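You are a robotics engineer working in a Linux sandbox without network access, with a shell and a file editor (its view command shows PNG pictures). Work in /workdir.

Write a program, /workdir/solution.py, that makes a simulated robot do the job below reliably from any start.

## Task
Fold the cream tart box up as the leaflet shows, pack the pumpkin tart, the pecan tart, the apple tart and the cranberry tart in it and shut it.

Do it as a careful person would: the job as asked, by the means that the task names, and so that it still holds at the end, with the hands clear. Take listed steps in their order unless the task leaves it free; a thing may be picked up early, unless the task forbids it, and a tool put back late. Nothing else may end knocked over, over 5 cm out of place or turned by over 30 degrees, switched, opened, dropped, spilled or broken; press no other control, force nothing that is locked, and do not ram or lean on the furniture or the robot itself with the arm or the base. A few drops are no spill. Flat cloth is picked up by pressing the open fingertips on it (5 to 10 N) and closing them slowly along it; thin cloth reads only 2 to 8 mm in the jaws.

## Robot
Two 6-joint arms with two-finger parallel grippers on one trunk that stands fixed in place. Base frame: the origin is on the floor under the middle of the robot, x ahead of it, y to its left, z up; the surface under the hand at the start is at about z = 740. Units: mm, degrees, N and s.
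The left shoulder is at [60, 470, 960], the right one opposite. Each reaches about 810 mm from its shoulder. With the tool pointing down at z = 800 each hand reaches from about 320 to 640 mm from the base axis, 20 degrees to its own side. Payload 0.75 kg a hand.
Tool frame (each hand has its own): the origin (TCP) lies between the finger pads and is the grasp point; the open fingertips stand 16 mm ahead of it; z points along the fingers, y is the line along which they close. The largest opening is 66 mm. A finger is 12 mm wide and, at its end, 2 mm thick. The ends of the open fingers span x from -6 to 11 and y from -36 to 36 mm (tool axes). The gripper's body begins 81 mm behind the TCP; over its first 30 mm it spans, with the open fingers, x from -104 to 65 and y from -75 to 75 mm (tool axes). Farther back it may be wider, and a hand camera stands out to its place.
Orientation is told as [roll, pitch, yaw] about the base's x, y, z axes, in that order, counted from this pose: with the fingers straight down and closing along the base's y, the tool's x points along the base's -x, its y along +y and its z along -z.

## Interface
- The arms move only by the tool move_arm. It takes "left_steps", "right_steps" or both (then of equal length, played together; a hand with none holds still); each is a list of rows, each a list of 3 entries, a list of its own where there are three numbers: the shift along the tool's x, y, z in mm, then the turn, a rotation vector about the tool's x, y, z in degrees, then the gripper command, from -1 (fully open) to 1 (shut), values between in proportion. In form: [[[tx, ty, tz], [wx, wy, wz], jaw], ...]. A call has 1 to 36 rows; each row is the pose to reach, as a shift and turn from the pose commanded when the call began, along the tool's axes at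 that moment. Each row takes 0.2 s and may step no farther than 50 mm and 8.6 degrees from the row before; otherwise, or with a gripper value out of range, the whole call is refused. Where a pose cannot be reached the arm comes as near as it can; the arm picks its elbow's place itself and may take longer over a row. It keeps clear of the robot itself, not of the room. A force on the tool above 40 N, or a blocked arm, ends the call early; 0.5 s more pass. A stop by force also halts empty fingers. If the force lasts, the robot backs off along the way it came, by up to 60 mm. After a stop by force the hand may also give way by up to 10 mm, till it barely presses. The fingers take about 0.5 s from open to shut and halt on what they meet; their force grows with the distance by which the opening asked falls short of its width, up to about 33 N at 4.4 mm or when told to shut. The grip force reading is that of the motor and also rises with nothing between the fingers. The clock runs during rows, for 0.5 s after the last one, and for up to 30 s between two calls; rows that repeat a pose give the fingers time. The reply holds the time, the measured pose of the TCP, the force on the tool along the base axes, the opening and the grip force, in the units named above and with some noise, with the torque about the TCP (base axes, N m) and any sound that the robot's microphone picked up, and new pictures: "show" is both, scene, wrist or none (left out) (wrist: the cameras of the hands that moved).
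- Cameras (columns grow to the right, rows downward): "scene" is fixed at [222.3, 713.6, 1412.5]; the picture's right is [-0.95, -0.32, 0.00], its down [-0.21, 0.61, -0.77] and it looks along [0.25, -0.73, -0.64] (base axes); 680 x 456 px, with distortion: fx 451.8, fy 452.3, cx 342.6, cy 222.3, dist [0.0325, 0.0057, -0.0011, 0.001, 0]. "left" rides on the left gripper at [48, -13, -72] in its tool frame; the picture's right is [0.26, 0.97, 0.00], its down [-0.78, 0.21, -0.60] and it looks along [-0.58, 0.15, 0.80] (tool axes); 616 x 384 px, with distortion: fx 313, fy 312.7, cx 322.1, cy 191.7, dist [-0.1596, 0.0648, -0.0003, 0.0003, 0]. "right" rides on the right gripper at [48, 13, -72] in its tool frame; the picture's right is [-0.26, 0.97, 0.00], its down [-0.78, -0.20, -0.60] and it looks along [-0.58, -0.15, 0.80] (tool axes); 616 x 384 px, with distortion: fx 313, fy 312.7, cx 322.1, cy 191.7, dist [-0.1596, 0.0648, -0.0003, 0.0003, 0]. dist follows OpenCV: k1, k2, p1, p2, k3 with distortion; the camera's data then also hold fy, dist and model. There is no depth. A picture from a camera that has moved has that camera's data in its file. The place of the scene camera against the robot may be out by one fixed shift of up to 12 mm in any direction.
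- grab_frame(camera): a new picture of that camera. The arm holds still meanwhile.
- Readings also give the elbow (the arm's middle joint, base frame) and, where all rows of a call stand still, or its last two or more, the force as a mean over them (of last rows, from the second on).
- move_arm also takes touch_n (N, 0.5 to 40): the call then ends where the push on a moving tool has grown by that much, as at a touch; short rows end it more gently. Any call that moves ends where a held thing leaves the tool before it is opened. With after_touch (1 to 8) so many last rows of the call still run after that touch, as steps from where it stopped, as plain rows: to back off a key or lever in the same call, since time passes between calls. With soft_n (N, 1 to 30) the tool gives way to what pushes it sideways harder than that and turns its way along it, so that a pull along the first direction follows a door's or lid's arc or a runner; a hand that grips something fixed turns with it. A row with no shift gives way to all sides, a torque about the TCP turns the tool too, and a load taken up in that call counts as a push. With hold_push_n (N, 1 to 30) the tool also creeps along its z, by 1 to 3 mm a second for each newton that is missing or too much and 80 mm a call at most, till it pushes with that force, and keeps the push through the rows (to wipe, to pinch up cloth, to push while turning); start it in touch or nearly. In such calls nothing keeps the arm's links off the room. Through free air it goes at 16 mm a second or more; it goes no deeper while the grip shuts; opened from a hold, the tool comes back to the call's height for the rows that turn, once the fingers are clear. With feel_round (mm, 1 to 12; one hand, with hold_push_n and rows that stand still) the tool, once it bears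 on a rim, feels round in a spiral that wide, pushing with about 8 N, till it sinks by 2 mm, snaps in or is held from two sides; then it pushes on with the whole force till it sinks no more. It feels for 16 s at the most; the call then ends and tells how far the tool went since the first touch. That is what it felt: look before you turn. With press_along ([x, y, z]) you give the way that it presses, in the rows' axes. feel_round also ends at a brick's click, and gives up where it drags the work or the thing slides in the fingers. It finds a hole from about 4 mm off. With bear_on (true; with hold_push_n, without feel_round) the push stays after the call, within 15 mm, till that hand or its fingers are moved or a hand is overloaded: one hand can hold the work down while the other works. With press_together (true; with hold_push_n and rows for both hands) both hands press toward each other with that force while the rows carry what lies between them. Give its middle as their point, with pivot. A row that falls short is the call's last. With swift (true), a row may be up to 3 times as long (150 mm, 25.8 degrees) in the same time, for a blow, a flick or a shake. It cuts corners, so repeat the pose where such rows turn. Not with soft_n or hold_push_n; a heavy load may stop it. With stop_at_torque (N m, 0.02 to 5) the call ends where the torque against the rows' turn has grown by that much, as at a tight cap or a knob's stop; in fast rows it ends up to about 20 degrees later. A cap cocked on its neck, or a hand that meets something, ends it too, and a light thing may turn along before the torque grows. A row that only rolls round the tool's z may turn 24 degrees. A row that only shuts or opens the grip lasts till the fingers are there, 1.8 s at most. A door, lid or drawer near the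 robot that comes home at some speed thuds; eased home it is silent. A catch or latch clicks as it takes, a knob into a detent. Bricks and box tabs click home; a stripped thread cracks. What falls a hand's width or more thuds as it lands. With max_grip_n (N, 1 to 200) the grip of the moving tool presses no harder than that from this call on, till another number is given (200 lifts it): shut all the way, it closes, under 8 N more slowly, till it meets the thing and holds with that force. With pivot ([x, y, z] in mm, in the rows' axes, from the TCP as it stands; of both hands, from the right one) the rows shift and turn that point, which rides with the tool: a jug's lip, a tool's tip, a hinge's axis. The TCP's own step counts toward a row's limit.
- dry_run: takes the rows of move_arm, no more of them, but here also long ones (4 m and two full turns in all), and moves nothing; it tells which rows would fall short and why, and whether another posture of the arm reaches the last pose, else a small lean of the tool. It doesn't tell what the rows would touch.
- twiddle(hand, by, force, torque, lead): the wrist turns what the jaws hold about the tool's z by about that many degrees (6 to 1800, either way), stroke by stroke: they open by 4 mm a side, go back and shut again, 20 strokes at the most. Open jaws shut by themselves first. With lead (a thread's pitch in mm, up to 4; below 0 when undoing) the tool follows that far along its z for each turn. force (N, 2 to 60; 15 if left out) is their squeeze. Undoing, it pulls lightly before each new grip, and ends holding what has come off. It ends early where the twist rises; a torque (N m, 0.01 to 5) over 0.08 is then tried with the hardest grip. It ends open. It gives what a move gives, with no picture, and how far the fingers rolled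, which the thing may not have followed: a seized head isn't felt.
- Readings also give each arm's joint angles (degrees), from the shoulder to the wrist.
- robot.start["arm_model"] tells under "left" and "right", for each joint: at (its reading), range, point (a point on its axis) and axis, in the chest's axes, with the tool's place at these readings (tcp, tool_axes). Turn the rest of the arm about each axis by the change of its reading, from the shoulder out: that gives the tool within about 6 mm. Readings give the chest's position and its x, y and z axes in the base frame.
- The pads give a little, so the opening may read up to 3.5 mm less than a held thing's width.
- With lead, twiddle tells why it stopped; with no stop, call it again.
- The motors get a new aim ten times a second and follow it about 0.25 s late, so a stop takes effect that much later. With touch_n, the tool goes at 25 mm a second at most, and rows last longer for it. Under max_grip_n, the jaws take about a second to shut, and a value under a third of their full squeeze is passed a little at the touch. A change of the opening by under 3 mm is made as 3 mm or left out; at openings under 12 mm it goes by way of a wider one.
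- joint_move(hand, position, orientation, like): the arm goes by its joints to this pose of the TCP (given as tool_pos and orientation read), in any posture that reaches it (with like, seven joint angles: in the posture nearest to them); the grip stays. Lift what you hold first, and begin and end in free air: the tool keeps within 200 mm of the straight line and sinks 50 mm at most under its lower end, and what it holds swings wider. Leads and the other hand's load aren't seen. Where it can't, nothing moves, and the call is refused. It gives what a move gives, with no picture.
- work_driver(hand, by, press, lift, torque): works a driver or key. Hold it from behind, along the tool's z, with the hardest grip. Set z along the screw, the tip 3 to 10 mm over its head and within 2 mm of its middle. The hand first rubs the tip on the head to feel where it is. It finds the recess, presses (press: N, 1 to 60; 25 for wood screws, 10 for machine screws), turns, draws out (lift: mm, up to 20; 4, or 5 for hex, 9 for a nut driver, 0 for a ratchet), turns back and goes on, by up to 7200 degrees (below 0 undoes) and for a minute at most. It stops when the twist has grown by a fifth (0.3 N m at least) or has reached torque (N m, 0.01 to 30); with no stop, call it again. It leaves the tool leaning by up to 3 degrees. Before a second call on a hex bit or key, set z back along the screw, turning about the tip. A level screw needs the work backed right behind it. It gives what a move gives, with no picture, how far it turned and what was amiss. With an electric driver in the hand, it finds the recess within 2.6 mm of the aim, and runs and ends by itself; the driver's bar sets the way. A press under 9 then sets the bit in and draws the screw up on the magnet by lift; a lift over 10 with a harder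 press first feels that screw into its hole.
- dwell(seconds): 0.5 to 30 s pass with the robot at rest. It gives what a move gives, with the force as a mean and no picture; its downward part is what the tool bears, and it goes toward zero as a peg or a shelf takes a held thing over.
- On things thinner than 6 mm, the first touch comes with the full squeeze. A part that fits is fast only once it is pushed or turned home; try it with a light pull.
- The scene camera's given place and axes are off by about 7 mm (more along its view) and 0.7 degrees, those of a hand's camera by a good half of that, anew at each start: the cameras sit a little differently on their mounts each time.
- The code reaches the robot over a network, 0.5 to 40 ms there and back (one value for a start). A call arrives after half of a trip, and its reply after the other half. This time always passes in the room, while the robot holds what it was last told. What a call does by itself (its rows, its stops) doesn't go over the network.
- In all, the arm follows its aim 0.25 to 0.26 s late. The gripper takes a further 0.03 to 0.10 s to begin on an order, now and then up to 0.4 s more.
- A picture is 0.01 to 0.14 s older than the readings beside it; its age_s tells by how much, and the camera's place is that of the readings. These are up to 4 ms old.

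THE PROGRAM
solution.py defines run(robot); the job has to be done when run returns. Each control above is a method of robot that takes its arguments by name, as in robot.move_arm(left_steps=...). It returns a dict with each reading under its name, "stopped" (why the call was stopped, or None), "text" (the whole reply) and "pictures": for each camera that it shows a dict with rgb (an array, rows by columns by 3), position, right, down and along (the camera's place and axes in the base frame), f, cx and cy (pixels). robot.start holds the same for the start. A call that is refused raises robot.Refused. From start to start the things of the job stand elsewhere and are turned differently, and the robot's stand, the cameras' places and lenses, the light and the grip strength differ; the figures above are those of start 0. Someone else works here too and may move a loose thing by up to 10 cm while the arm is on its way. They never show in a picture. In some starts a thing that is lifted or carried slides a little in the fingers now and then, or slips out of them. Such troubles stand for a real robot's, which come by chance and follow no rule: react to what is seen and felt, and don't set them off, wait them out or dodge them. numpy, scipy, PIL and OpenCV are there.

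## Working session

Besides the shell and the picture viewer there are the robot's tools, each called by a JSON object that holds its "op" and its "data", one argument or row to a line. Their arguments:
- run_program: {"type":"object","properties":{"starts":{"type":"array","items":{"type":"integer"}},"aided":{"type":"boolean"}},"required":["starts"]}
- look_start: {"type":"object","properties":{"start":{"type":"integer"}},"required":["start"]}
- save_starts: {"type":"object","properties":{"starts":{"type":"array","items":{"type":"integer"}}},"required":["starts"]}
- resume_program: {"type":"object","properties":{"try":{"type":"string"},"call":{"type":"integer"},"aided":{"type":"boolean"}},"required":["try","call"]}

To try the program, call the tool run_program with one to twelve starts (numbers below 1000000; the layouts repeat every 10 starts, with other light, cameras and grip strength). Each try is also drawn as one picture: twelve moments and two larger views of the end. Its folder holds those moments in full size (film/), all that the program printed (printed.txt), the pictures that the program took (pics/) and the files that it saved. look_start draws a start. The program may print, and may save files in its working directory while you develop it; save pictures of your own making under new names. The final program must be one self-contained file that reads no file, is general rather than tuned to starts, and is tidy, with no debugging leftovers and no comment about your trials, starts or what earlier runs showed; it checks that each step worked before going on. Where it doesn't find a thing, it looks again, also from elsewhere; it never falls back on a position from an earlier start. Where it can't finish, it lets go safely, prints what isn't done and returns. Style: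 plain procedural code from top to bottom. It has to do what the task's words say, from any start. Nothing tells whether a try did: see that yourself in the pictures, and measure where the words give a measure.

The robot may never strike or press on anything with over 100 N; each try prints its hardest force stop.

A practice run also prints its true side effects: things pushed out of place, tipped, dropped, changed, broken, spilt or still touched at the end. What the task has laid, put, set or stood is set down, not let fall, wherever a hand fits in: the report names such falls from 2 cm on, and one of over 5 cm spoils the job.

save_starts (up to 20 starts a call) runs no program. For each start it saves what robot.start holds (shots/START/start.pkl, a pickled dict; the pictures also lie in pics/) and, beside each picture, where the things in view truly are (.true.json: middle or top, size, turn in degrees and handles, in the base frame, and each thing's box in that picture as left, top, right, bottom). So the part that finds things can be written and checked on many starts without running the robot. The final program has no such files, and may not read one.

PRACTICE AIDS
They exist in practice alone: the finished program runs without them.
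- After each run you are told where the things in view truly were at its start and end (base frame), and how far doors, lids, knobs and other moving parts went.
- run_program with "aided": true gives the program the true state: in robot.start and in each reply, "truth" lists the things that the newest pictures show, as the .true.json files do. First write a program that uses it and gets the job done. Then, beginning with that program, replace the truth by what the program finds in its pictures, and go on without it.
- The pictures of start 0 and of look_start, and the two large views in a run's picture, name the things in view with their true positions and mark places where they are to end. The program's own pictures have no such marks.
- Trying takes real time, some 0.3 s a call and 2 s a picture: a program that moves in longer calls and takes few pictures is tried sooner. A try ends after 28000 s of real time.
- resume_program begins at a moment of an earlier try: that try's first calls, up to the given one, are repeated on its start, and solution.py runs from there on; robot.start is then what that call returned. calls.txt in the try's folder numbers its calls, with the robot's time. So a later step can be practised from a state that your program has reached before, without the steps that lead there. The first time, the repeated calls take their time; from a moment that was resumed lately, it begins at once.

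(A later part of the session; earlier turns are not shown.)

```bash
cd /workdir; cat src/j_steps.py src/z_run.py src/h_shut.py src/b_box.py
```

```text
# ---------------------------------------------------------------- the leaflet's steps

def edge_height(name):
    R, t = folded(job.angles)[name]
    return (t + R @ (PANELS[name].hinge + free_edge(name) * PANELS[name].outward))[2] - CARD


def add_step(steps, words, name, plan, act, done, after, top=None, follows=False):
    """after gives, for each hinge that the step may change, its lowest, its usual and its highest angle."""
    before = {**steps[-1].before, **{hinge: a[1] for hinge, a in steps[-1].after.items()}} if steps else job.angles
    step = SimpleNamespace(words=words, name=name, plan=plan, act=act, done=done, after=after, top=top, follows=follows)
    expect(step, before)
    steps.append(step)


def list_steps():
    steps = []

    def lifting(name, after):
        add_step(steps, f'lift the {name}', name, plan_pick, pick, lambda: edge_height(name) > 5, after)

    def folding(name, plan, act, least, after, top=None):
        add_step(steps, f'fold the {name}', name, plan, act, lambda: job.angles[name] >= least, after, top)

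    for side in SIDES:
        lifting(side, {side: (0, 18, 45)})
        folding(side, plan_side, fold_side, 85, {**dict.fromkeys(family(side), (-55, -38, 10)), side: (0, 93, 120)}, 163)
    for ear in FRONT_EARS + BACK_EARS:
        folding(ear, plan_ear, fold_ear, 82, {ear: (-55, 88, 120), PANELS[ear].parent: (60, 83, 105)}, 153)
    lifting('inner wall', {'front wall': (0, 0, 18), 'wall top': (0, 8, 20), 'inner wall': (0, 4, 40)})
    add_step(steps, 'fold the front wall', 'front wall', plan_raise, raise_front,
             lambda: job.angles['front wall'] > 15 and job.angles['wall top'] + job.angles['inner wall'] > 62,
             {'front wall': (0, 42, 80), 'wall top': (0, 68, 90), 'inner wall': (0, 18, 130)})
    add_step(steps, 'roll the inner wall in and lock it', 'inner wall', plan_roll, roll_front,
             lambda: bool(job.locked),
             {'front wall': (20, 90, 96), 'wall top': (0, 86, 90), 'inner wall': (20, 93, 185),
              **dict.fromkeys(SIDES, (75, 90, 96)), **dict.fromkeys(FRONT_EARS, (80, 90, 100))})
    lifting('lid flap', {'lid flap': (0, 19, 45)})
    lid = {'back wall': (0, 42, 66), 'lid': (-6, 14, 36), 'lid flap': (-30, 15, 36)}
    folding('back wall', plan_lift, lift_lid, 20, lid)
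    for wing in WINGS:
        folding(wing, plan_wing, clamp_fold, 86, {**lid, 'lid flap': (-40, 0, 30), wing: (0, 92, 120)}, 168)
    folding('lid flap', plan_flap, clamp_fold, 58, {**lid, 'back wall': (0, 17, 60), 'lid flap': (-30, 72, 100)}, 138)
    for k, kind in enumerate(FILLINGS):
        add_step(steps, f'pack the {kind} tart', kind, plan_put, pack, functools.partial(is_packed, kind), {}, follows=k > 0)
    add_step(steps, 'shut the lid', 'lid', plan_shut, shut, lambda: job.angles['back wall'] + job.angles['lid'] > 174,
             {'back wall': (10, 88, 93), 'lid': (10, 92, 98), 'lid flap': (60, 86, 100)}, follows=True)
    return steps


def retreat():
    """Open the fingers and take both hands up and away."""
    for hand in sorted(HANDS, key=lambda hand: hand == job.holder):
        try:
            move(hand, [(None, None, None, NO_FORCE)], newtons=13)
            if arm[hand].width < 25 and opening(hand) > 0.8:
                grip(hand, min(opening(hand) + 15, OPEN), rest=1, max_grip_n=200)
            shift(hand, 6 * Z)
            if air(hand, joints(hand), other=False) < 25:
                lift_off(hand, 120, back=25)
        except (Trouble, job.robot.Refused) as trouble:
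            print(f'Backing off: {trouble}.')
    job.holder = None


def check(step, finished):
    """Look at what a step has done."""
    ranges = {hinge: (low, high) for hinge, (low, _, high) in step.after.items()}
    before, usual = dict(job.angles), {**job.angles, **{hinge: a[1] for hinge, a in step.after.items()}}
    try:
        job.angles = usual if finished else before
        look(ranges, wide=not finished)
    except Trouble:
        job.angles = before if finished else usual
        look(ranges, wide=True)
    if step.act is pack:
        look_for_tarts([step.name] if finished else list(FILLINGS))
    if step.act is roll_front and job.clicks >= TABS and job.angles['front wall'] > 83:
        job.locked = tuple(step.after)
        job.angles.update({hinge: usual[hinge] for hinge in job.locked})


def carry_out(steps):
    """Do the first of these steps, and again if the pictures show that it has not held."""
    step, job.doubted, job.tried = steps[0], np.zeros(3), []
    for _ in range(6):
        if step.done():
            return
        finished = False
        try:
            if not step.follows:
                make_room(steps)
            if step.act is pack:
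                pack(step.name)
            else:
                chosen = choose(step.plan(job.angles, step.name, step.top))
                job.tried.append((chosen.hand, chosen.way[1][1]))
                step.act(chosen)
            let_go()
            finished = True
        except (Trouble, job.robot.Refused) as trouble:
            print(f'Trying to {step.words}: {trouble}.')
            retreat()
        check(step, finished)
        if step.top and finished and job.angles[step.name] > 50:
            step.top = min(step.top + 1.2 * (step.after[step.name][1] - job.angles[step.name]), 170)
    if not step.done():
        raise Trouble(f'could not {step.words}')


# ---------------------------------------------------------------- the job

def begin(robot):
    vars(job).update(robot=robot, reply=robot.start, clicks=0, looks=0, holder=None, locked=(),
                     pose=None, angles=dict.fromkeys(PANELS, 0.0), room=[PLATFORM], fixed=[PLATFORM], edge=(X, 0),
                     packed=[], tarts={}, cache={})
    for hand in HANDS:
        arm[hand] = SimpleNamespace(offset=np.zeros(6), shift=np.zeros(3), mount=np.zeros(6), width=OPEN)
        take_up(hand)
    job.first_views = {camera: make_view(camera, picture) for camera, picture in robot.start['pictures'].items()}


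def run(robot):
    begin(robot)
    steps = list_steps()
    try:
        survey([job.first_views['scene']])
        look_for_tarts(list(FILLINGS))
        allot_slots()
        while steps:
            carry_out(steps)
            steps.pop(0)
    except (Trouble, robot.Refused) as trouble:
        print(f'Giving up: {trouble}. Not done: ' + '; '.join(step.words for step in steps) + '.')
        retreat()
    else:
        print('The box is folded, packed and shut.')
    for hand in HANDS:
        try:
            park(hand)
        except (Trouble, robot.Refused) as trouble:
            print(f'The {hand} arm stays where it is: {trouble}.')


# ---------------------------------------------------------------- shutting the lid

def on_outside(box, name, y, off=0.0):
    R, t = box.places[name]
    return t + R @ [0, y, -CARD - off]


def over_corner(box, hinge, low, high, along, flip, touches, force=NO_FORCE):
    """A waypoint with one fingertip on each of two points."""
    R = astride(hinge, np.degrees(np.arctan2((high - low)[2], (low - high) @ hinge[1])), along, flip)
    return spot((low + high) / 2 - R @ fingertip(0, 0), R, min(np.linalg.norm(high - low), OPEN), box, touches, force)


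def shut_from_behind(angles, along, flip):
    """The shut fingers swing the lid up and let it back; now there is room to open them and push lower down.

    The wings pass the ears only with the back wall upright, so one finger stays on it while the other tips the lid over.
    """
    hinge, start, way = hinge_frame(shape(angles), 'back wall'), np.array([angles['back wall'], angles['lid']]), []
    R = astride(hinge, 66, along, flip)
    # hinge angles, the upper fingertip's distance from the lid's hinge, opening, push
    stages = ((start - [4, 2], 185, 0, 0), (start - [4, 2], 130, 0, 0), (start + [12, 5], 130, 0, 0), ((60, 28), 130, 0, 0),
              ((82, 30), 130, 0, 1), ((62, 24), 130, 0, 0), ((45, 14), 125, 0, 0), ((45, 14), 80, 63, 0), ((45, 14), 48, 63, 0),
              ((62, 18), 48, 63, 1), ((76, 21), 48, 63, 2), ((86, 26), 48, 63, 4))
    for bends, reach, width, push in stages:
        now = shape(angles, zip(LID, bends))
        p = touching(now, 'lid', (0, 134 + min(reach, 130)), R, width, -flip)
        way.append(spot(p + max(0, reach - 130) * now.places['lid'][0][:, 1], R, width, now, LID, -push * Y))
    for lid, forward, down in ((33, 7, 2), (45, 8, 3), (53, 6, 3), (59, 2, 4), (68, 1, 4)):
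        now = shape(angles, zip(LID, (90, lid)))
        wall, top = on_outside(now, 'back wall', 117), on_outside(now, 'lid', 182)
        way.append(over_corner(now, hinge, wall, top, along, flip, LID, -forward * Y - down * Z))
    p, R, width, *_ = way[-1]
    return way + [spot(p - 45 * R[:, 2], R, width, now, LID)]


def shut_from_the_front(angles, along, flip, lean):
    """The fingers press the front wall to the table; then they take the lid's corner, tuck the flap in and press the lid down."""
    def box(lid, flap):
        return shape(angles, zip(LID, (88, lid, flap)))

    hinge, flap, touches = hinge_frame(shape(angles), 'front wall'), min(angles['lid flap'], 88), FRONT + LID
    R = astride(hinge, 45, along, flip)
    wall, half_shut = standing(R, 0, 0, np.array([0, -77.5, 54.5])), box(59, flap)
    way = [spot(wall + by, R, 0, half_shut, FRONT, -press * Z)
           for by, press in (([0, -30, 50], 0), (12 * Z, 0), (0, 28), ([0, -6, 10], 0), ([0, -40, 20], 0), ([0, -40, 75], 0))]
    # the lid's and the flap's angles, the outer finger's place on the flap, and the fingers' gaps to flap and lid
    for lid, bend, reach, off, above in ((60, flap, 32, 10, 12), (70, flap, 32, 10, 0), (70, flap, 32, 0, 0), (71, 90, 32, 0, 0),
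                                         (72, 103, 32, 0, 0), (77, 100, 28, 0, 0), (81, 95, 20, 0, 0)):
        now = box(lid, bend)
        front, top = on_outside(now, 'lid flap', 286 + reach, off), on_outside(now, 'lid', 262, above)
        way.append(over_corner(now, hinge, front, top, along, flip, touches))
    R = astride(hinge, lean, along, flip)
    for lid in (81, 87, 94):
        way.append(spot(touching(box(lid, 90), 'lid', (0, 262), R, 52, -flip), R, 52, box(lid, 90), touches))
    return way + [raised(way[-1], 120)]


def plan_shut(angles, *_):
    front = [option(abs(along) / 6 + (lean - 15) / 5, shut_from_the_front(angles, along, flip, lean))
             for along, flip, lean in itertools.product(LEANS, FLIPS, (15, 28))]
    rear = [option(abs(along) / 6, shut_from_behind(angles, along, flip)) for along, flip in itertools.product(LEANS, FLIPS)]
    plan = task(front, rear, together=((slice(0, 3), slice(0, -1, 2)), (slice(2, None), slice(-3, None))))
    plan.boxes = [shape(angles), plan.boxes[-1]]
    return plan


def shut(chosen):
    front, rear, near, far = chosen.way, chosen.help, chosen.hand, OTHER[chosen.hand]
    hover(far, rear, chosen.help_posture)
    job.holder = far
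    hover(near, front, chosen.posture)
    glance(near)
    for hand in HANDS:
        grip(hand, 0)
    go(near, front[:2], step=20)
    go(near, slack(front[2:3]) + front[2:3], step=5, newtons=7)
    go(far, rear[:2], step=20)
    go(far, rear[2:5], step=14)
    wait(2)
    go(far, rear[5:9], step=14)
    for k in range(9, len(rear) - 2):
        go(far, [rear[k]], step=6, degrees=3, newtons=2)
        if np.linalg.norm((measured(far)[0] - arm[far].p) / [22, 22, 10]) > 1:
            go(far, slack(rear[k - 1:5:-1] + rear[1::-1]), step=10)
            raise Trouble('the lid jams')
    go(near, slack(front[2:4]), step=6, newtons=7)
    go(near, front[4:6], step=15)
    go(far, rear[-2:-1], step=6, degrees=3)
    for point in front[6:-1]:
        go(near, [point], step=5, degrees=3)
    move(near, [(None, None, None, -10 * Z)], rest=2)
    wait(3)
    go(far, rear[-1:], step=12)
    move(near, [(None, None, None, NO_FORCE)])
    shift(near, 20 * Z, step=4)
    lift_off(near, 120)


# ---------------------------------------------------------------- the box

SIDES = ('left side', 'right side')
FRONT = ('front wall', 'wall top', 'inner wall')
LID = ('back wall', 'lid', 'lid flap')
WINGS = ('left lid wing', 'right lid wing')
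FRONT_EARS = ('left front ear', 'right front ear')
BACK_EARS = ('left back ear', 'right back ear')
CARD = 1.5                  # half the card's thickness


def cut_blank():
    """The panels of the flat blank: x runs across it, y toward the lid, from the middle of the floor."""
    panels = {}

    def add(name, parent, hinge, outward, outline):
        outline = np.array([(x, y, 0.0) for x, y in outline])
        if np.cross(outline, np.roll(outline, -1, 0))[:, 2].sum() < 0:
            outline = outline[::-1]
        panels[name] = SimpleNamespace(parent=parent, hinge=np.array([*hinge, 0.0]), outline=outline,
                                       outward=np.array([*outward, 0.0]), axis=np.cross([*outward, 0.0], Z))

    def both(half):
        return half + [(-x, y) for x, y in half[::-1]]

    add('floor', None, (0, 0), (0, 1), both([(81.5, -81.5), (81.5, 81.5)]))
    add('front wall', 'floor', (0, -81.5), (0, -1), both([(82.7, -81.5), (82.7, -132.5)]))
    add('wall top', 'front wall', (0, -132.5), (0, -1), both([(78.5, -132.5), (78.5, -138.7)]))
    add('inner wall', 'wall top', (0, -138.7), (0, -1), both([(78.5, -138.7), (75.6, -187.2)]))
    add('back wall', 'floor', (0, 81.5), (0, 1), both([(81.4, 81.5), (81.4, 134)]))
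    add('lid', 'back wall', (0, 134), (0, 1), both([(77.7, 134), (77.7, 286)]))
    add('lid flap', 'lid', (0, 286), (0, 1), both([(72.5, 286), (60.5, 328.9)]))
    side = ((81.5, -78), (132.2, -78), (132.2, 78), (81.5, 78))
    ear = ((84.5, 78), (130.3, 78), (130.3, 117.1), (120.3, 137.2), (84.5, 137.2))
    wing = ((77.7, 139.5), (85.8, 141.6), (94.9, 147.6), (106.3, 161.2), (119.8, 186.2), (119.9, 262.7), (77.7, 279.4))
    for s, name in ((-1, 'left'), (1, 'right')):
        add(f'{name} side', 'floor', (s * 81.5, 0), (s, 0), [(s * x, y) for x, y in side])
        for t, end in ((-1, 'front'), (1, 'back')):
            add(f'{name} {end} ear', f'{name} side', (s * 107, t * 78), (0, t), [(s * x, t * y) for x, y in ear])
        add(f'{name} lid wing', 'lid', (s * 77.7, 215), (s, 0), [(s * x, y) for x, y in wing])
    return panels


PANELS = cut_blank()


def folded(angles):
    """For each panel, the turn and shift that take it from the flat blank to its place in the box's frame."""
    places = {'floor': (np.eye(3), CARD * Z)}
    for name, panel in list(PANELS.items())[1:]:
        R, t = places[panel.parent]
        Q = turn(panel.axis, angles[name])
        places[name] = (R @ Q, t + R @ (panel.hinge - Q @ panel.hinge))
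    return places


def panel_blocks(angles, without=()):
    return [block(R, t, PANELS[name].outline.min(0) - CARD * Z, PANELS[name].outline.max(0) + CARD * Z)
            for name, (R, t) in folded(angles).items() if name not in without]


def frame(pose):
    """Axes and origin of a frame that stands on the table at (x, y, yaw)."""
    pose = np.asarray(pose, float)
    return turn(Z, pose[..., 2]), pose * [1, 1, 0] + TABLE * Z


def box_blocks():
    if job.pose is None:
        return []
    Q, t = frame(job.pose)
    return [(Q @ R, t + Q @ middle, half) for R, middle, half in panel_blocks(job.angles)]
```

```bash
cd /workdir; cat src/e_plan.py; cat tail_dev.py
```

```text
# ---------------------------------------------------------------- laying out a step in the box's frame

ENOUGH = 18.0               # room to spare beyond this counts no more
HOVER = 90.0                # height of the fingertips before and after a step


def shape(angles, changes=()):
    """The box with some hinges changed: where its panels are, and the blocks that they fill."""
    angles = {**angles, **dict(changes)}
    key = tuple(round(float(angles[name]), 1) for name in HINGES)
    if key not in job.cache:
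        job.cache[key] = SimpleNamespace(angles=angles, places=folded(angles), blocks=dict(zip(PANELS, panel_blocks(angles))))
    return job.cache[key]


def hinge_frame(box, name):
    """A hinge's middle, the way out across it, its axis and the normal of the panel that bears it."""
    panel = PANELS[name]
    R, t = box.places[panel.parent]
    return t + R @ panel.hinge, R @ panel.outward, R @ panel.axis, R[:, 2]


def astride(hinge, out, along, flip):
    """Axes of a hand that closes across a hinge and leans outward and along it; finger flip is the outer one."""
    _, outward, axis, normal = hinge
    return turn(axis, -out) @ turn(outward, along) @ tool_axes(-normal, flip * outward)


def standing(R, width, side, point):
    """The TCP's place when this fingertip stands on the point."""
    tips = finger_points(width, side)
    lowest = (tips[tips[:, 2] == 16] @ R[2]).min()
    return np.r_[(point - R @ fingertip(width, side))[:2], point[2] - lowest]


def touching(box, name, flat, R, width, side):
    """The TCP's place when this finger lies against a panel's outside, its tip over a point of the flat blank."""
    (Q, t), outline = box.places[name], PANELS[name].outline[:, :2]
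    local = (finger_points(width, side) - fingertip(width, side)) @ R.T @ Q + [*flat, 0]
    over = ((local[:, :2] >= outline.min(0) - 0.5) & (local[:, :2] <= outline.max(0) + 0.5)).all(1)
    return t + Q @ [*flat, -CARD - local[over, 2].max(initial=0)] - R @ fingertip(width, side)


def spot(p, R, width, box, touches=(), force=NO_FORCE):
    """A waypoint, with the box as it is then and the panels that the fingers may touch."""
    return p, R, width, force, box, touches


def raised(point, height=HOVER):
    p, R, width, _, box, touches = point
    return spot(p + Z * max(0, height - (p + 16 * R[:, 2])[2]), R, width, box, touches)


def slack(way):
    """The same waypoints without a push."""
    return [(p, R, width, NO_FORCE) for p, R, width, *_ in way]


def option(cost, way, **more):
    return SimpleNamespace(cost=cost, way=way, clear=None, **more)


def clearance(choice, things=()):
    """Room between the hand and the table and those parts of the box that it is not to touch."""
    if choice.clear is None:
        choice.clear = ENOUGH
        for p, R, width, _, box, touches in choice.way:
            body, fingers = HAND_POINTS @ R.T + p, finger_points(width)[::2] @ R.T + p
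            apart = [b for name, b in box.blocks.items() if name not in touches and name != 'floor']
            choice.clear = min(choice.clear, body[:, 2].min(), distance(body, [*box.blocks.values(), *things]).min(),
                               3 * distance(fingers, [*apart, *things]).min())
            if choice.clear < 0:
                break
    return choice.clear


def placed(way, pose=None):
    Q, t = frame(job.pose if pose is None else pose)
    return [(t + Q @ p, Q @ R, width, Q @ force) for p, R, width, force, *_ in way]


def go(hand, way, **options):
    move(hand, placed(way), **options)


def reach_room(hand, choices, poses, room, stride=1):
    """For each place of the box and each choice: the room to the arm's limits and to the things around."""
    keys = sorted({*range(0, len(choices[0].way), stride), 1, len(choices[0].way) - 2, len(choices[0].way) - 1})
    P, R, width = (np.array([[c.way[k][i] for k in keys] for c in choices]) for i in range(3))
    tips = P[:, :, None] + np.stack([16 * R[..., 2] + s * width[..., None] / 2 * R[..., 1] for s in (-1, 1)], 2)
    balls = np.concatenate([P[:, :, None] + HAND_BALLS[[0, 4, 7, 9, 10], :3] @ np.swapaxes(R, -1, -2), tips], 2)
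    radii = np.r_[HAND_BALLS[[0, 4, 7, 9, 10], 3], 5, 5]
    rooms, postures = np.zeros((2, len(poses), len(choices)))
    for i, (Q, t) in enumerate(zip(*frame(poses))):
        q, free = inverse(hand, t + P @ Q.T, Q @ R)
        free = np.where(np.abs(np.diff(q, axis=2)).max((2, 3), initial=0) > 110, -99, free.min(2)) - [[0], [1]]
        free, postures[i] = np.minimum(free.max(0), ENOUGH), np.minimum(free, ENOUGH - np.array([[0], [1]])).argmax(0)
        points = t + balls[free > 0] @ Q.T
        near = (distance(points, room) - radii).min((1, 2)) - 5
        borne = np.where(points[:, :, -2:, 2] < TABLE + 7, table_depth(points[:, :, -2:]), 99).min((1, 2))
        free[free > 0] = np.minimum(free[free > 0], np.minimum(near, borne))
        rooms[i] = free
    return rooms, postures.astype(int)


def swept(way):
    balls = [hand_balls(p, R, width) for p, R, width, *_ in way]
    return [np.concatenate(part) for part in zip(*balls)]


def hold_choices(spots, boxes):
    """Ways to press the shut fingers on the floor while the box goes through these shapes."""
    choices = []
    blocks = [b for box in boxes for name, b in box.blocks.items() if name != 'floor' and b[1][2] > 4]
    for (k, (x, y)), lean, roll in itertools.product(enumerate(spots), (12, 26, 40), (0, 90, 180, 270)):
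        for heading in range(0, 360, 30):
            R = turn(Z, heading) @ turn(Y, lean) @ turn(Z, roll) @ DOWN
            down = spot(standing(R, 0, 0, np.array([x, y, 2 * CARD])), R, 0, boxes[0])
            choices.append(option(1.5 * k + lean / 15, [raised(down), down]))
    middles, radii = (np.array(part) for part in zip(*[hand_balls(*c.way[1][:3]) for c in choices]))
    for choice, gap in zip(choices, (distance(middles, blocks) - radii).min(1)):
        choice.clear = min(2 * gap, ENOUGH)
    return [c for c in choices if c.clear > 0]


HOLDING = ((slice(None), slice(-1, None)), (slice(0, 1), slice(None)), (slice(-1, None), slice(None)))


def task(work, helps=(), hands=HANDS, things=(), together=HOLDING):
    """The choices for the working hand and for the one that helps, with the gaps between them.

    helps are choices or spots on the floor to hold; together pairs the parts of two ways that run at once.
    """
    work = [c for c in work if clearance(c, things) > 0]
    if not work:
        raise Trouble('the fingers have no room')
    boxes, gaps = list({id(point[4]): point[4] for point in work[0].way}.values()), 1e3
    if helps:
        helps = [c for c in (helps if hasattr(helps[0], 'way') else hold_choices(helps, boxes[::2] + boxes[-1:])) if clearance(c) > 0]
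        if not helps:
            raise Trouble('the helping hand has no room')
        for mine, theirs in together:
            middles, radii = zip(*[swept(c.way[theirs]) for c in helps])
            gaps = np.minimum(gaps, [ball_gap((np.array(middles), radii[0]), swept(c.way[mine])) for c in work])
    return SimpleNamespace(work=work, helps=helps, gaps=gaps, boxes=boxes, hands=hands)


def standing_room(boxes, poses, room):
    """Room between the box and the things around it, and how far it is from hanging over the table's edge."""
    Q, t = frame(poses)
    points = np.vstack([t0 + np.linspace(panel.outline, np.roll(panel.outline, -1, 0), 4, endpoint=False).reshape(-1, 3) @ R.T
                        for box in boxes for (R, t0), panel in zip(box.places.values(), PANELS.values())])
    _, kept = np.unique(np.round(points / 14), axis=0, return_index=True)
    return np.minimum(distance(t[:, None] + points[kept] @ np.swapaxes(Q, 1, 2), room).min(1), table_depth(t) - 65)


def rate(plan, poses, stride=1):
    """For each place of the box the score of each hand's choices: room to spare, less their cost."""
    scores = {}
    for hand in plan.hands:
        room, posture = reach_room(hand, plan.work, poses, job.room, stride)
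        room = np.minimum(room, [c.clear for c in plan.work])
        score = np.where(room > 0, room - [c.cost for c in plan.work], -99)[..., None]
        help_posture = None
        if plan.helps:
            live = (room > 0).any(1)
            helped, help_posture = np.zeros((2, len(poses), len(plan.helps)), int)
            if live.any():
                helped[live], help_posture[live] = reach_room(OTHER[hand], plan.helps, poses[live], job.room, stride)
            helped = np.minimum(helped, [c.clear for c in plan.helps]).astype(np.float32)
            pair = np.minimum(helped[:, None], (plan.gaps - 2).astype(np.float32))
            extra = np.where(pair > 0, (pair - ENOUGH) / 2 - np.float32([c.cost for c in plan.helps]), -99)
            score = score + (extra if stride == 1 else extra.max(2, keepdims=True))
        scores[hand] = (score, posture, help_posture)
    return scores


def joints_along(hand, way, posture):
    return inverse(hand, *(np.array(part) for part in list(zip(*placed(way)))[:2]))[0][posture]


def choose(plan):
    """The hand, its way and the helping hand's way that suit the box's present place best; ways that failed count less."""
    ranked = []
    for hand, (score, posture, help_posture) in rate(plan, job.pose[None]).items():
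        for R in (R for by, R in job.tried if by == hand):
            score = score - [[4 * np.allclose(c.way[1][1], R, atol=0.05)] for c in plan.work]
        for k in np.argsort(-score[0], axis=None)[:60]:
            i, j = np.unravel_index(k, score[0].shape)
            if score[0, i, j] > -40:
                ranked.append((score[0, i, j], hand, i, j, posture[0, i], plan.helps and help_posture[0, j]))
    for _, hand, i, j, posture, help_posture in sorted(ranked, key=lambda r: -r[0]):
        work, other = plan.work[i], OTHER[hand]
        chosen = SimpleNamespace(**vars(work), hand=hand, posture=posture, help=None, help_posture=help_posture)
        if not plan.helps:
            return chosen
        chosen.help = plan.helps[j].way
        mine = arm_balls(hand, joints_along(hand, work.way, posture), 0)
        theirs = arm_balls(other, joints_along(other, chosen.help, help_posture)[-1], 0)
        if min(ball_gap((mine[0][:, -5:], mine[1][-5:]), theirs).min(), ball_gap(mine, (theirs[0][-5:], theirs[1][-5:])).min()) > 10:
            return chosen
    raise Trouble('no hand reaches')


def hover(hand, way, posture):
    travel(hand, joints_along(hand, way[:1], posture)[0])


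def get_ready(chosen):
    """Bring the working hand over its start and have the other one hold the box down."""
    hand, other = chosen.hand, OTHER[chosen.hand]
    if chosen.help is None:
        park(other)
    hover(hand, chosen.way, chosen.posture)
    views = []
    if chosen.help:
        job.holder = hand
        hover(other, chosen.help, chosen.help_posture)
        job.holder = other
        views = glance(other)
        p, R, *_ = chosen.help[-1]
        go(other, [chosen.help[0], (p + 15 * Z, R, 0, NO_FORCE)], step=30)
        go(other, [(p + 2 * Z, R, 0, NO_FORCE), (p, R, 0, -25 * Z)], step=8, rest=1, newtons=7)
    glance(hand, views)
    grip(hand, chosen.way[0][2])


def lift_off(hand, height=HOVER, back=0.0):
    """Ease the push, draw the fingers back and raise them, leaning toward the shoulder if the arm is too short."""
    a = arm[hand]
    if a.force.any():
        move(hand, [(None, None, None, NO_FORCE)], newtons=13)
    p = a.p - back * a.R[:, 2]
    up = max(0, TABLE + height - (p + 16 * a.R[:, 2])[2] + abs(a.R[2, 1]) * a.width / 4)
    tops = [p + up * (Z + k * unit((SHOULDER[hand] - p) * [1, 1, 0])) for k in (0, 0.2, 0.4, 0.7, 1)]
    top = next((top for top in tops if nearest_joints(hand, top, a.R, a.q)[1] > 0), tops[0])
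    move(hand, [(p,), (top,)], step=30)


def let_go():
    if job.holder:
        lift_off(job.holder)
    job.holder = None

import sys, time, glob; sys.path.insert(0,'/workdir')
import dev
TRIES=4
STOP=None
OVERRIDE=False
TRACE=('s10','s20')
AB=lambda n:''.join(w[0] for w in n.split()).upper()
def true_state():
    T=job.robot.things; b=T.get('cream tart box')
    if not b: return None,{}
    p=np.array([*b['centre'][:2],b['yaw']],float); g0,g1=job.gauge
    p=np.r_[(turn(Z,g1[2]-g0[2])@((p-g0)*[1,1,0]))[:2]+g1[:2],p[2]+g1[2]-g0[2]]
    return p,{n:T['cream tart box '+n]['now'] for n in HINGES if 'cream tart box '+n in T}
def compare(label):
    if not hasattr(job,'gauge'): return
    p,A=true_state()
    if p is None: print('  ',label,job.pose,' '.join(f'{AB(n)} {job.angles[n]:.0f}' for n in HINGES if abs(job.angles[n])>1.5)); return
    bad=[n for n in A if abs(A[n]-job.angles[n])>(4 if n not in ('wall top','inner wall') else 12)]
    print('  ',label,job.pose,'err',job.pose-p,' '.join(f"{AB(n)} {job.angles[n]:.0f}/{A.get(n,np.nan):.0f}"+'!'*(n in bad) for n in HINGES if n in bad or abs(job.angles[n]-job.shown.get(n,0))>2.5),'n',job.robot.n)
    job.shown=dict(job.angles)
    return p,A,bad
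_look=look
def look(ranges=None,wide=False):
    tag=job.robot.tag; job.robot.tag='look'; job.asked=(ranges,wide); job.robot.mark('look'); failed=False
    try: views=_look(ranges,wide)
    except Trouble as e:
        job.fails=getattr(job,'fails',0)+1
        if not OVERRIDE or not job.robot.things or (job.fails==1 and sys._getframe(1).f_code.co_name=='check'): print('   look failed'); job.robot.tag=tag; raise
        print('   LOOK FAILED',e); views=[]; failed=True
    job.fails=0; r=compare(f'look {len(views)}'); job.robot.tag=tag
    if OVERRIDE and r:
        p,A,bad=r
        if failed or np.abs(job.pose-p).max()>7: print('   OVERRIDE pose'); job.pose=p
        for n in bad:
            if failed or abs(A[n]-job.angles[n])>10: print('   OVERRIDE',n); job.angles[n]=A[n]
    return views
_drag=drag
def drag(path): print('   drag',path[0],path[-1],'n',job.robot.n); _drag(path)
_carry=carry
def carry(path): print('   carry',path[0],path[-1],'n',job.robot.n); _carry(path)
_choose=choose
def choose(plan):
    c=_choose(plan); print('   hand',c.hand,'cost %.1f clear %.0f'%(c.cost,c.clear),'posture',c.posture,'n',job.robot.n); return c
_tarts=look_for_tarts
def look_for_tarts(kinds):
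    tag=job.robot.tag; job.robot.tag='tarts'; job.asked=kinds; job.robot.mark('tarts')
    try: _tarts(kinds)
    finally:
        job.robot.tag=tag; T=job.robot.things
        print('   tarts',*[f"{k} {in_frame(job.pose,job.tarts[k])[:2]}"+(f" err {job.tarts[k]-T[k+' tart']['centre']}" if k+' tart' in T else '') for k in kinds if k in job.tarts],'n',job.robot.n)
_wait=wait
def wait(seconds):
    _wait(seconds)
    if seconds>=2 and job.robot.things: peek()
def peek(label='hold'):
    tag=job.robot.tag; job.robot.tag='peek'; job.robot.grab_frame(camera='scene'); job.robot.tag=tag; p,A=true_state()
    if p is not None: print('     ',label,p-job.pose,' '.join(f'{AB(n)} {A[n]:.0f}' for n in A if abs(A[n]-job.angles[n])>4),'n',job.robot.n)
_go=go
def go(hand,way,**o):
    if job.robot.tag not in TRACE or (hand==job.holder and job.robot.tag!='s20'): return _go(hand,way,**o)
    for pt in way:
        _go(hand,[pt],**o); tag=job.robot.tag; job.robot.tag='peek'; job.robot.grab_frame(camera='scene')
        if tag=='s20': job.robot.grab_frame(camera=OTHER[hand])
        job.robot.tag=tag; p,A=true_state()
        Q,t=frame(p if p is not None else job.pose); P,R=measured(hand); w=opening(hand)
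        tips=sorted([((P+R@fingertip(w,s)-t)@Q)[1:] for s in (1,-1)],key=lambda v:v[0]); want=sorted([(pt[0]+pt[1]@fingertip(pt[2],s))[1:] for s in (1,-1)],key=lambda v:v[0])
        print('     ',hand[0],'tips',*[np.round(v).astype(int) for v in tips],'want',*[np.round(v).astype(int) for v in want],'F',*[np.round(job.reply[h+'_force']@Q)[1:].astype(int) for h in (hand,OTHER[hand])],
              'box',np.round((p-job.pose)@Q) if p is not None else '',' '.join(f'{AB(n)} {A[n]:.0f}' for n in (LID+WINGS+BACK_EARS if tag=='s20' else FRONT+SIDES+FRONT_EARS) if n in A),job.robot.n)
_check=check
def check(step,finished):
    _check(step,finished); job.tries=getattr(job,'tries',0)+1
    if job.tries>=TRIES and not step.done(): raise Trouble('too many tries')
_lock=lock_front
def lock_front(hand):
    if job.robot.things: peek('rolled')
    c=job.clicks; r=_lock(hand); print('      clicks',job.clicks-c,'n',job.robot.n); return r
def trial(robot):
    if robot.start['time_s']>1:
        d,first=dev.find_mark(robot.start); job.angles=dict.fromkeys(PANELS,0.); steps=list_steps()[int(d['tag'][4:]):]
        dev.restore(globals(),first); dev.restore(globals(),d); job.robot,job.reply=robot,robot.start
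        robot.things={**d['things'],**robot.things}; robot.n=d['n']; robot.mark('surveyed')
    else:
        begin(robot); steps=list_steps(); survey([job.first_views['scene']]); job.shown={}
        b=robot.things.get('cream tart box'); job.gauge=(np.array([*b['centre'][:2],b['yaw']],float) if b else job.pose.copy(),job.pose.copy())
        look_for_tarts(list(FILLINGS)); allot_slots(); robot.mark('surveyed')
    try:
        while steps:
            k=21-len(steps)
            if (STOP is not None and k>=STOP) or job.reply['time_s']>2500: return
            job.tries=0; robot.tag=f's{k}'; robot.mark(f'step{k}'); print(k,steps[0].words,'n',robot.n,'t %.0f'%job.reply['time_s'])
            carry_out(steps); steps.pop(0)
    except (Trouble,robot.Refused) as e: print('GIVING UP',e); retreat()
    else: print('DONE clicks',job.clicks)
    for h in HANDS: park(h)
run=dev.guarded(trial,globals())
```

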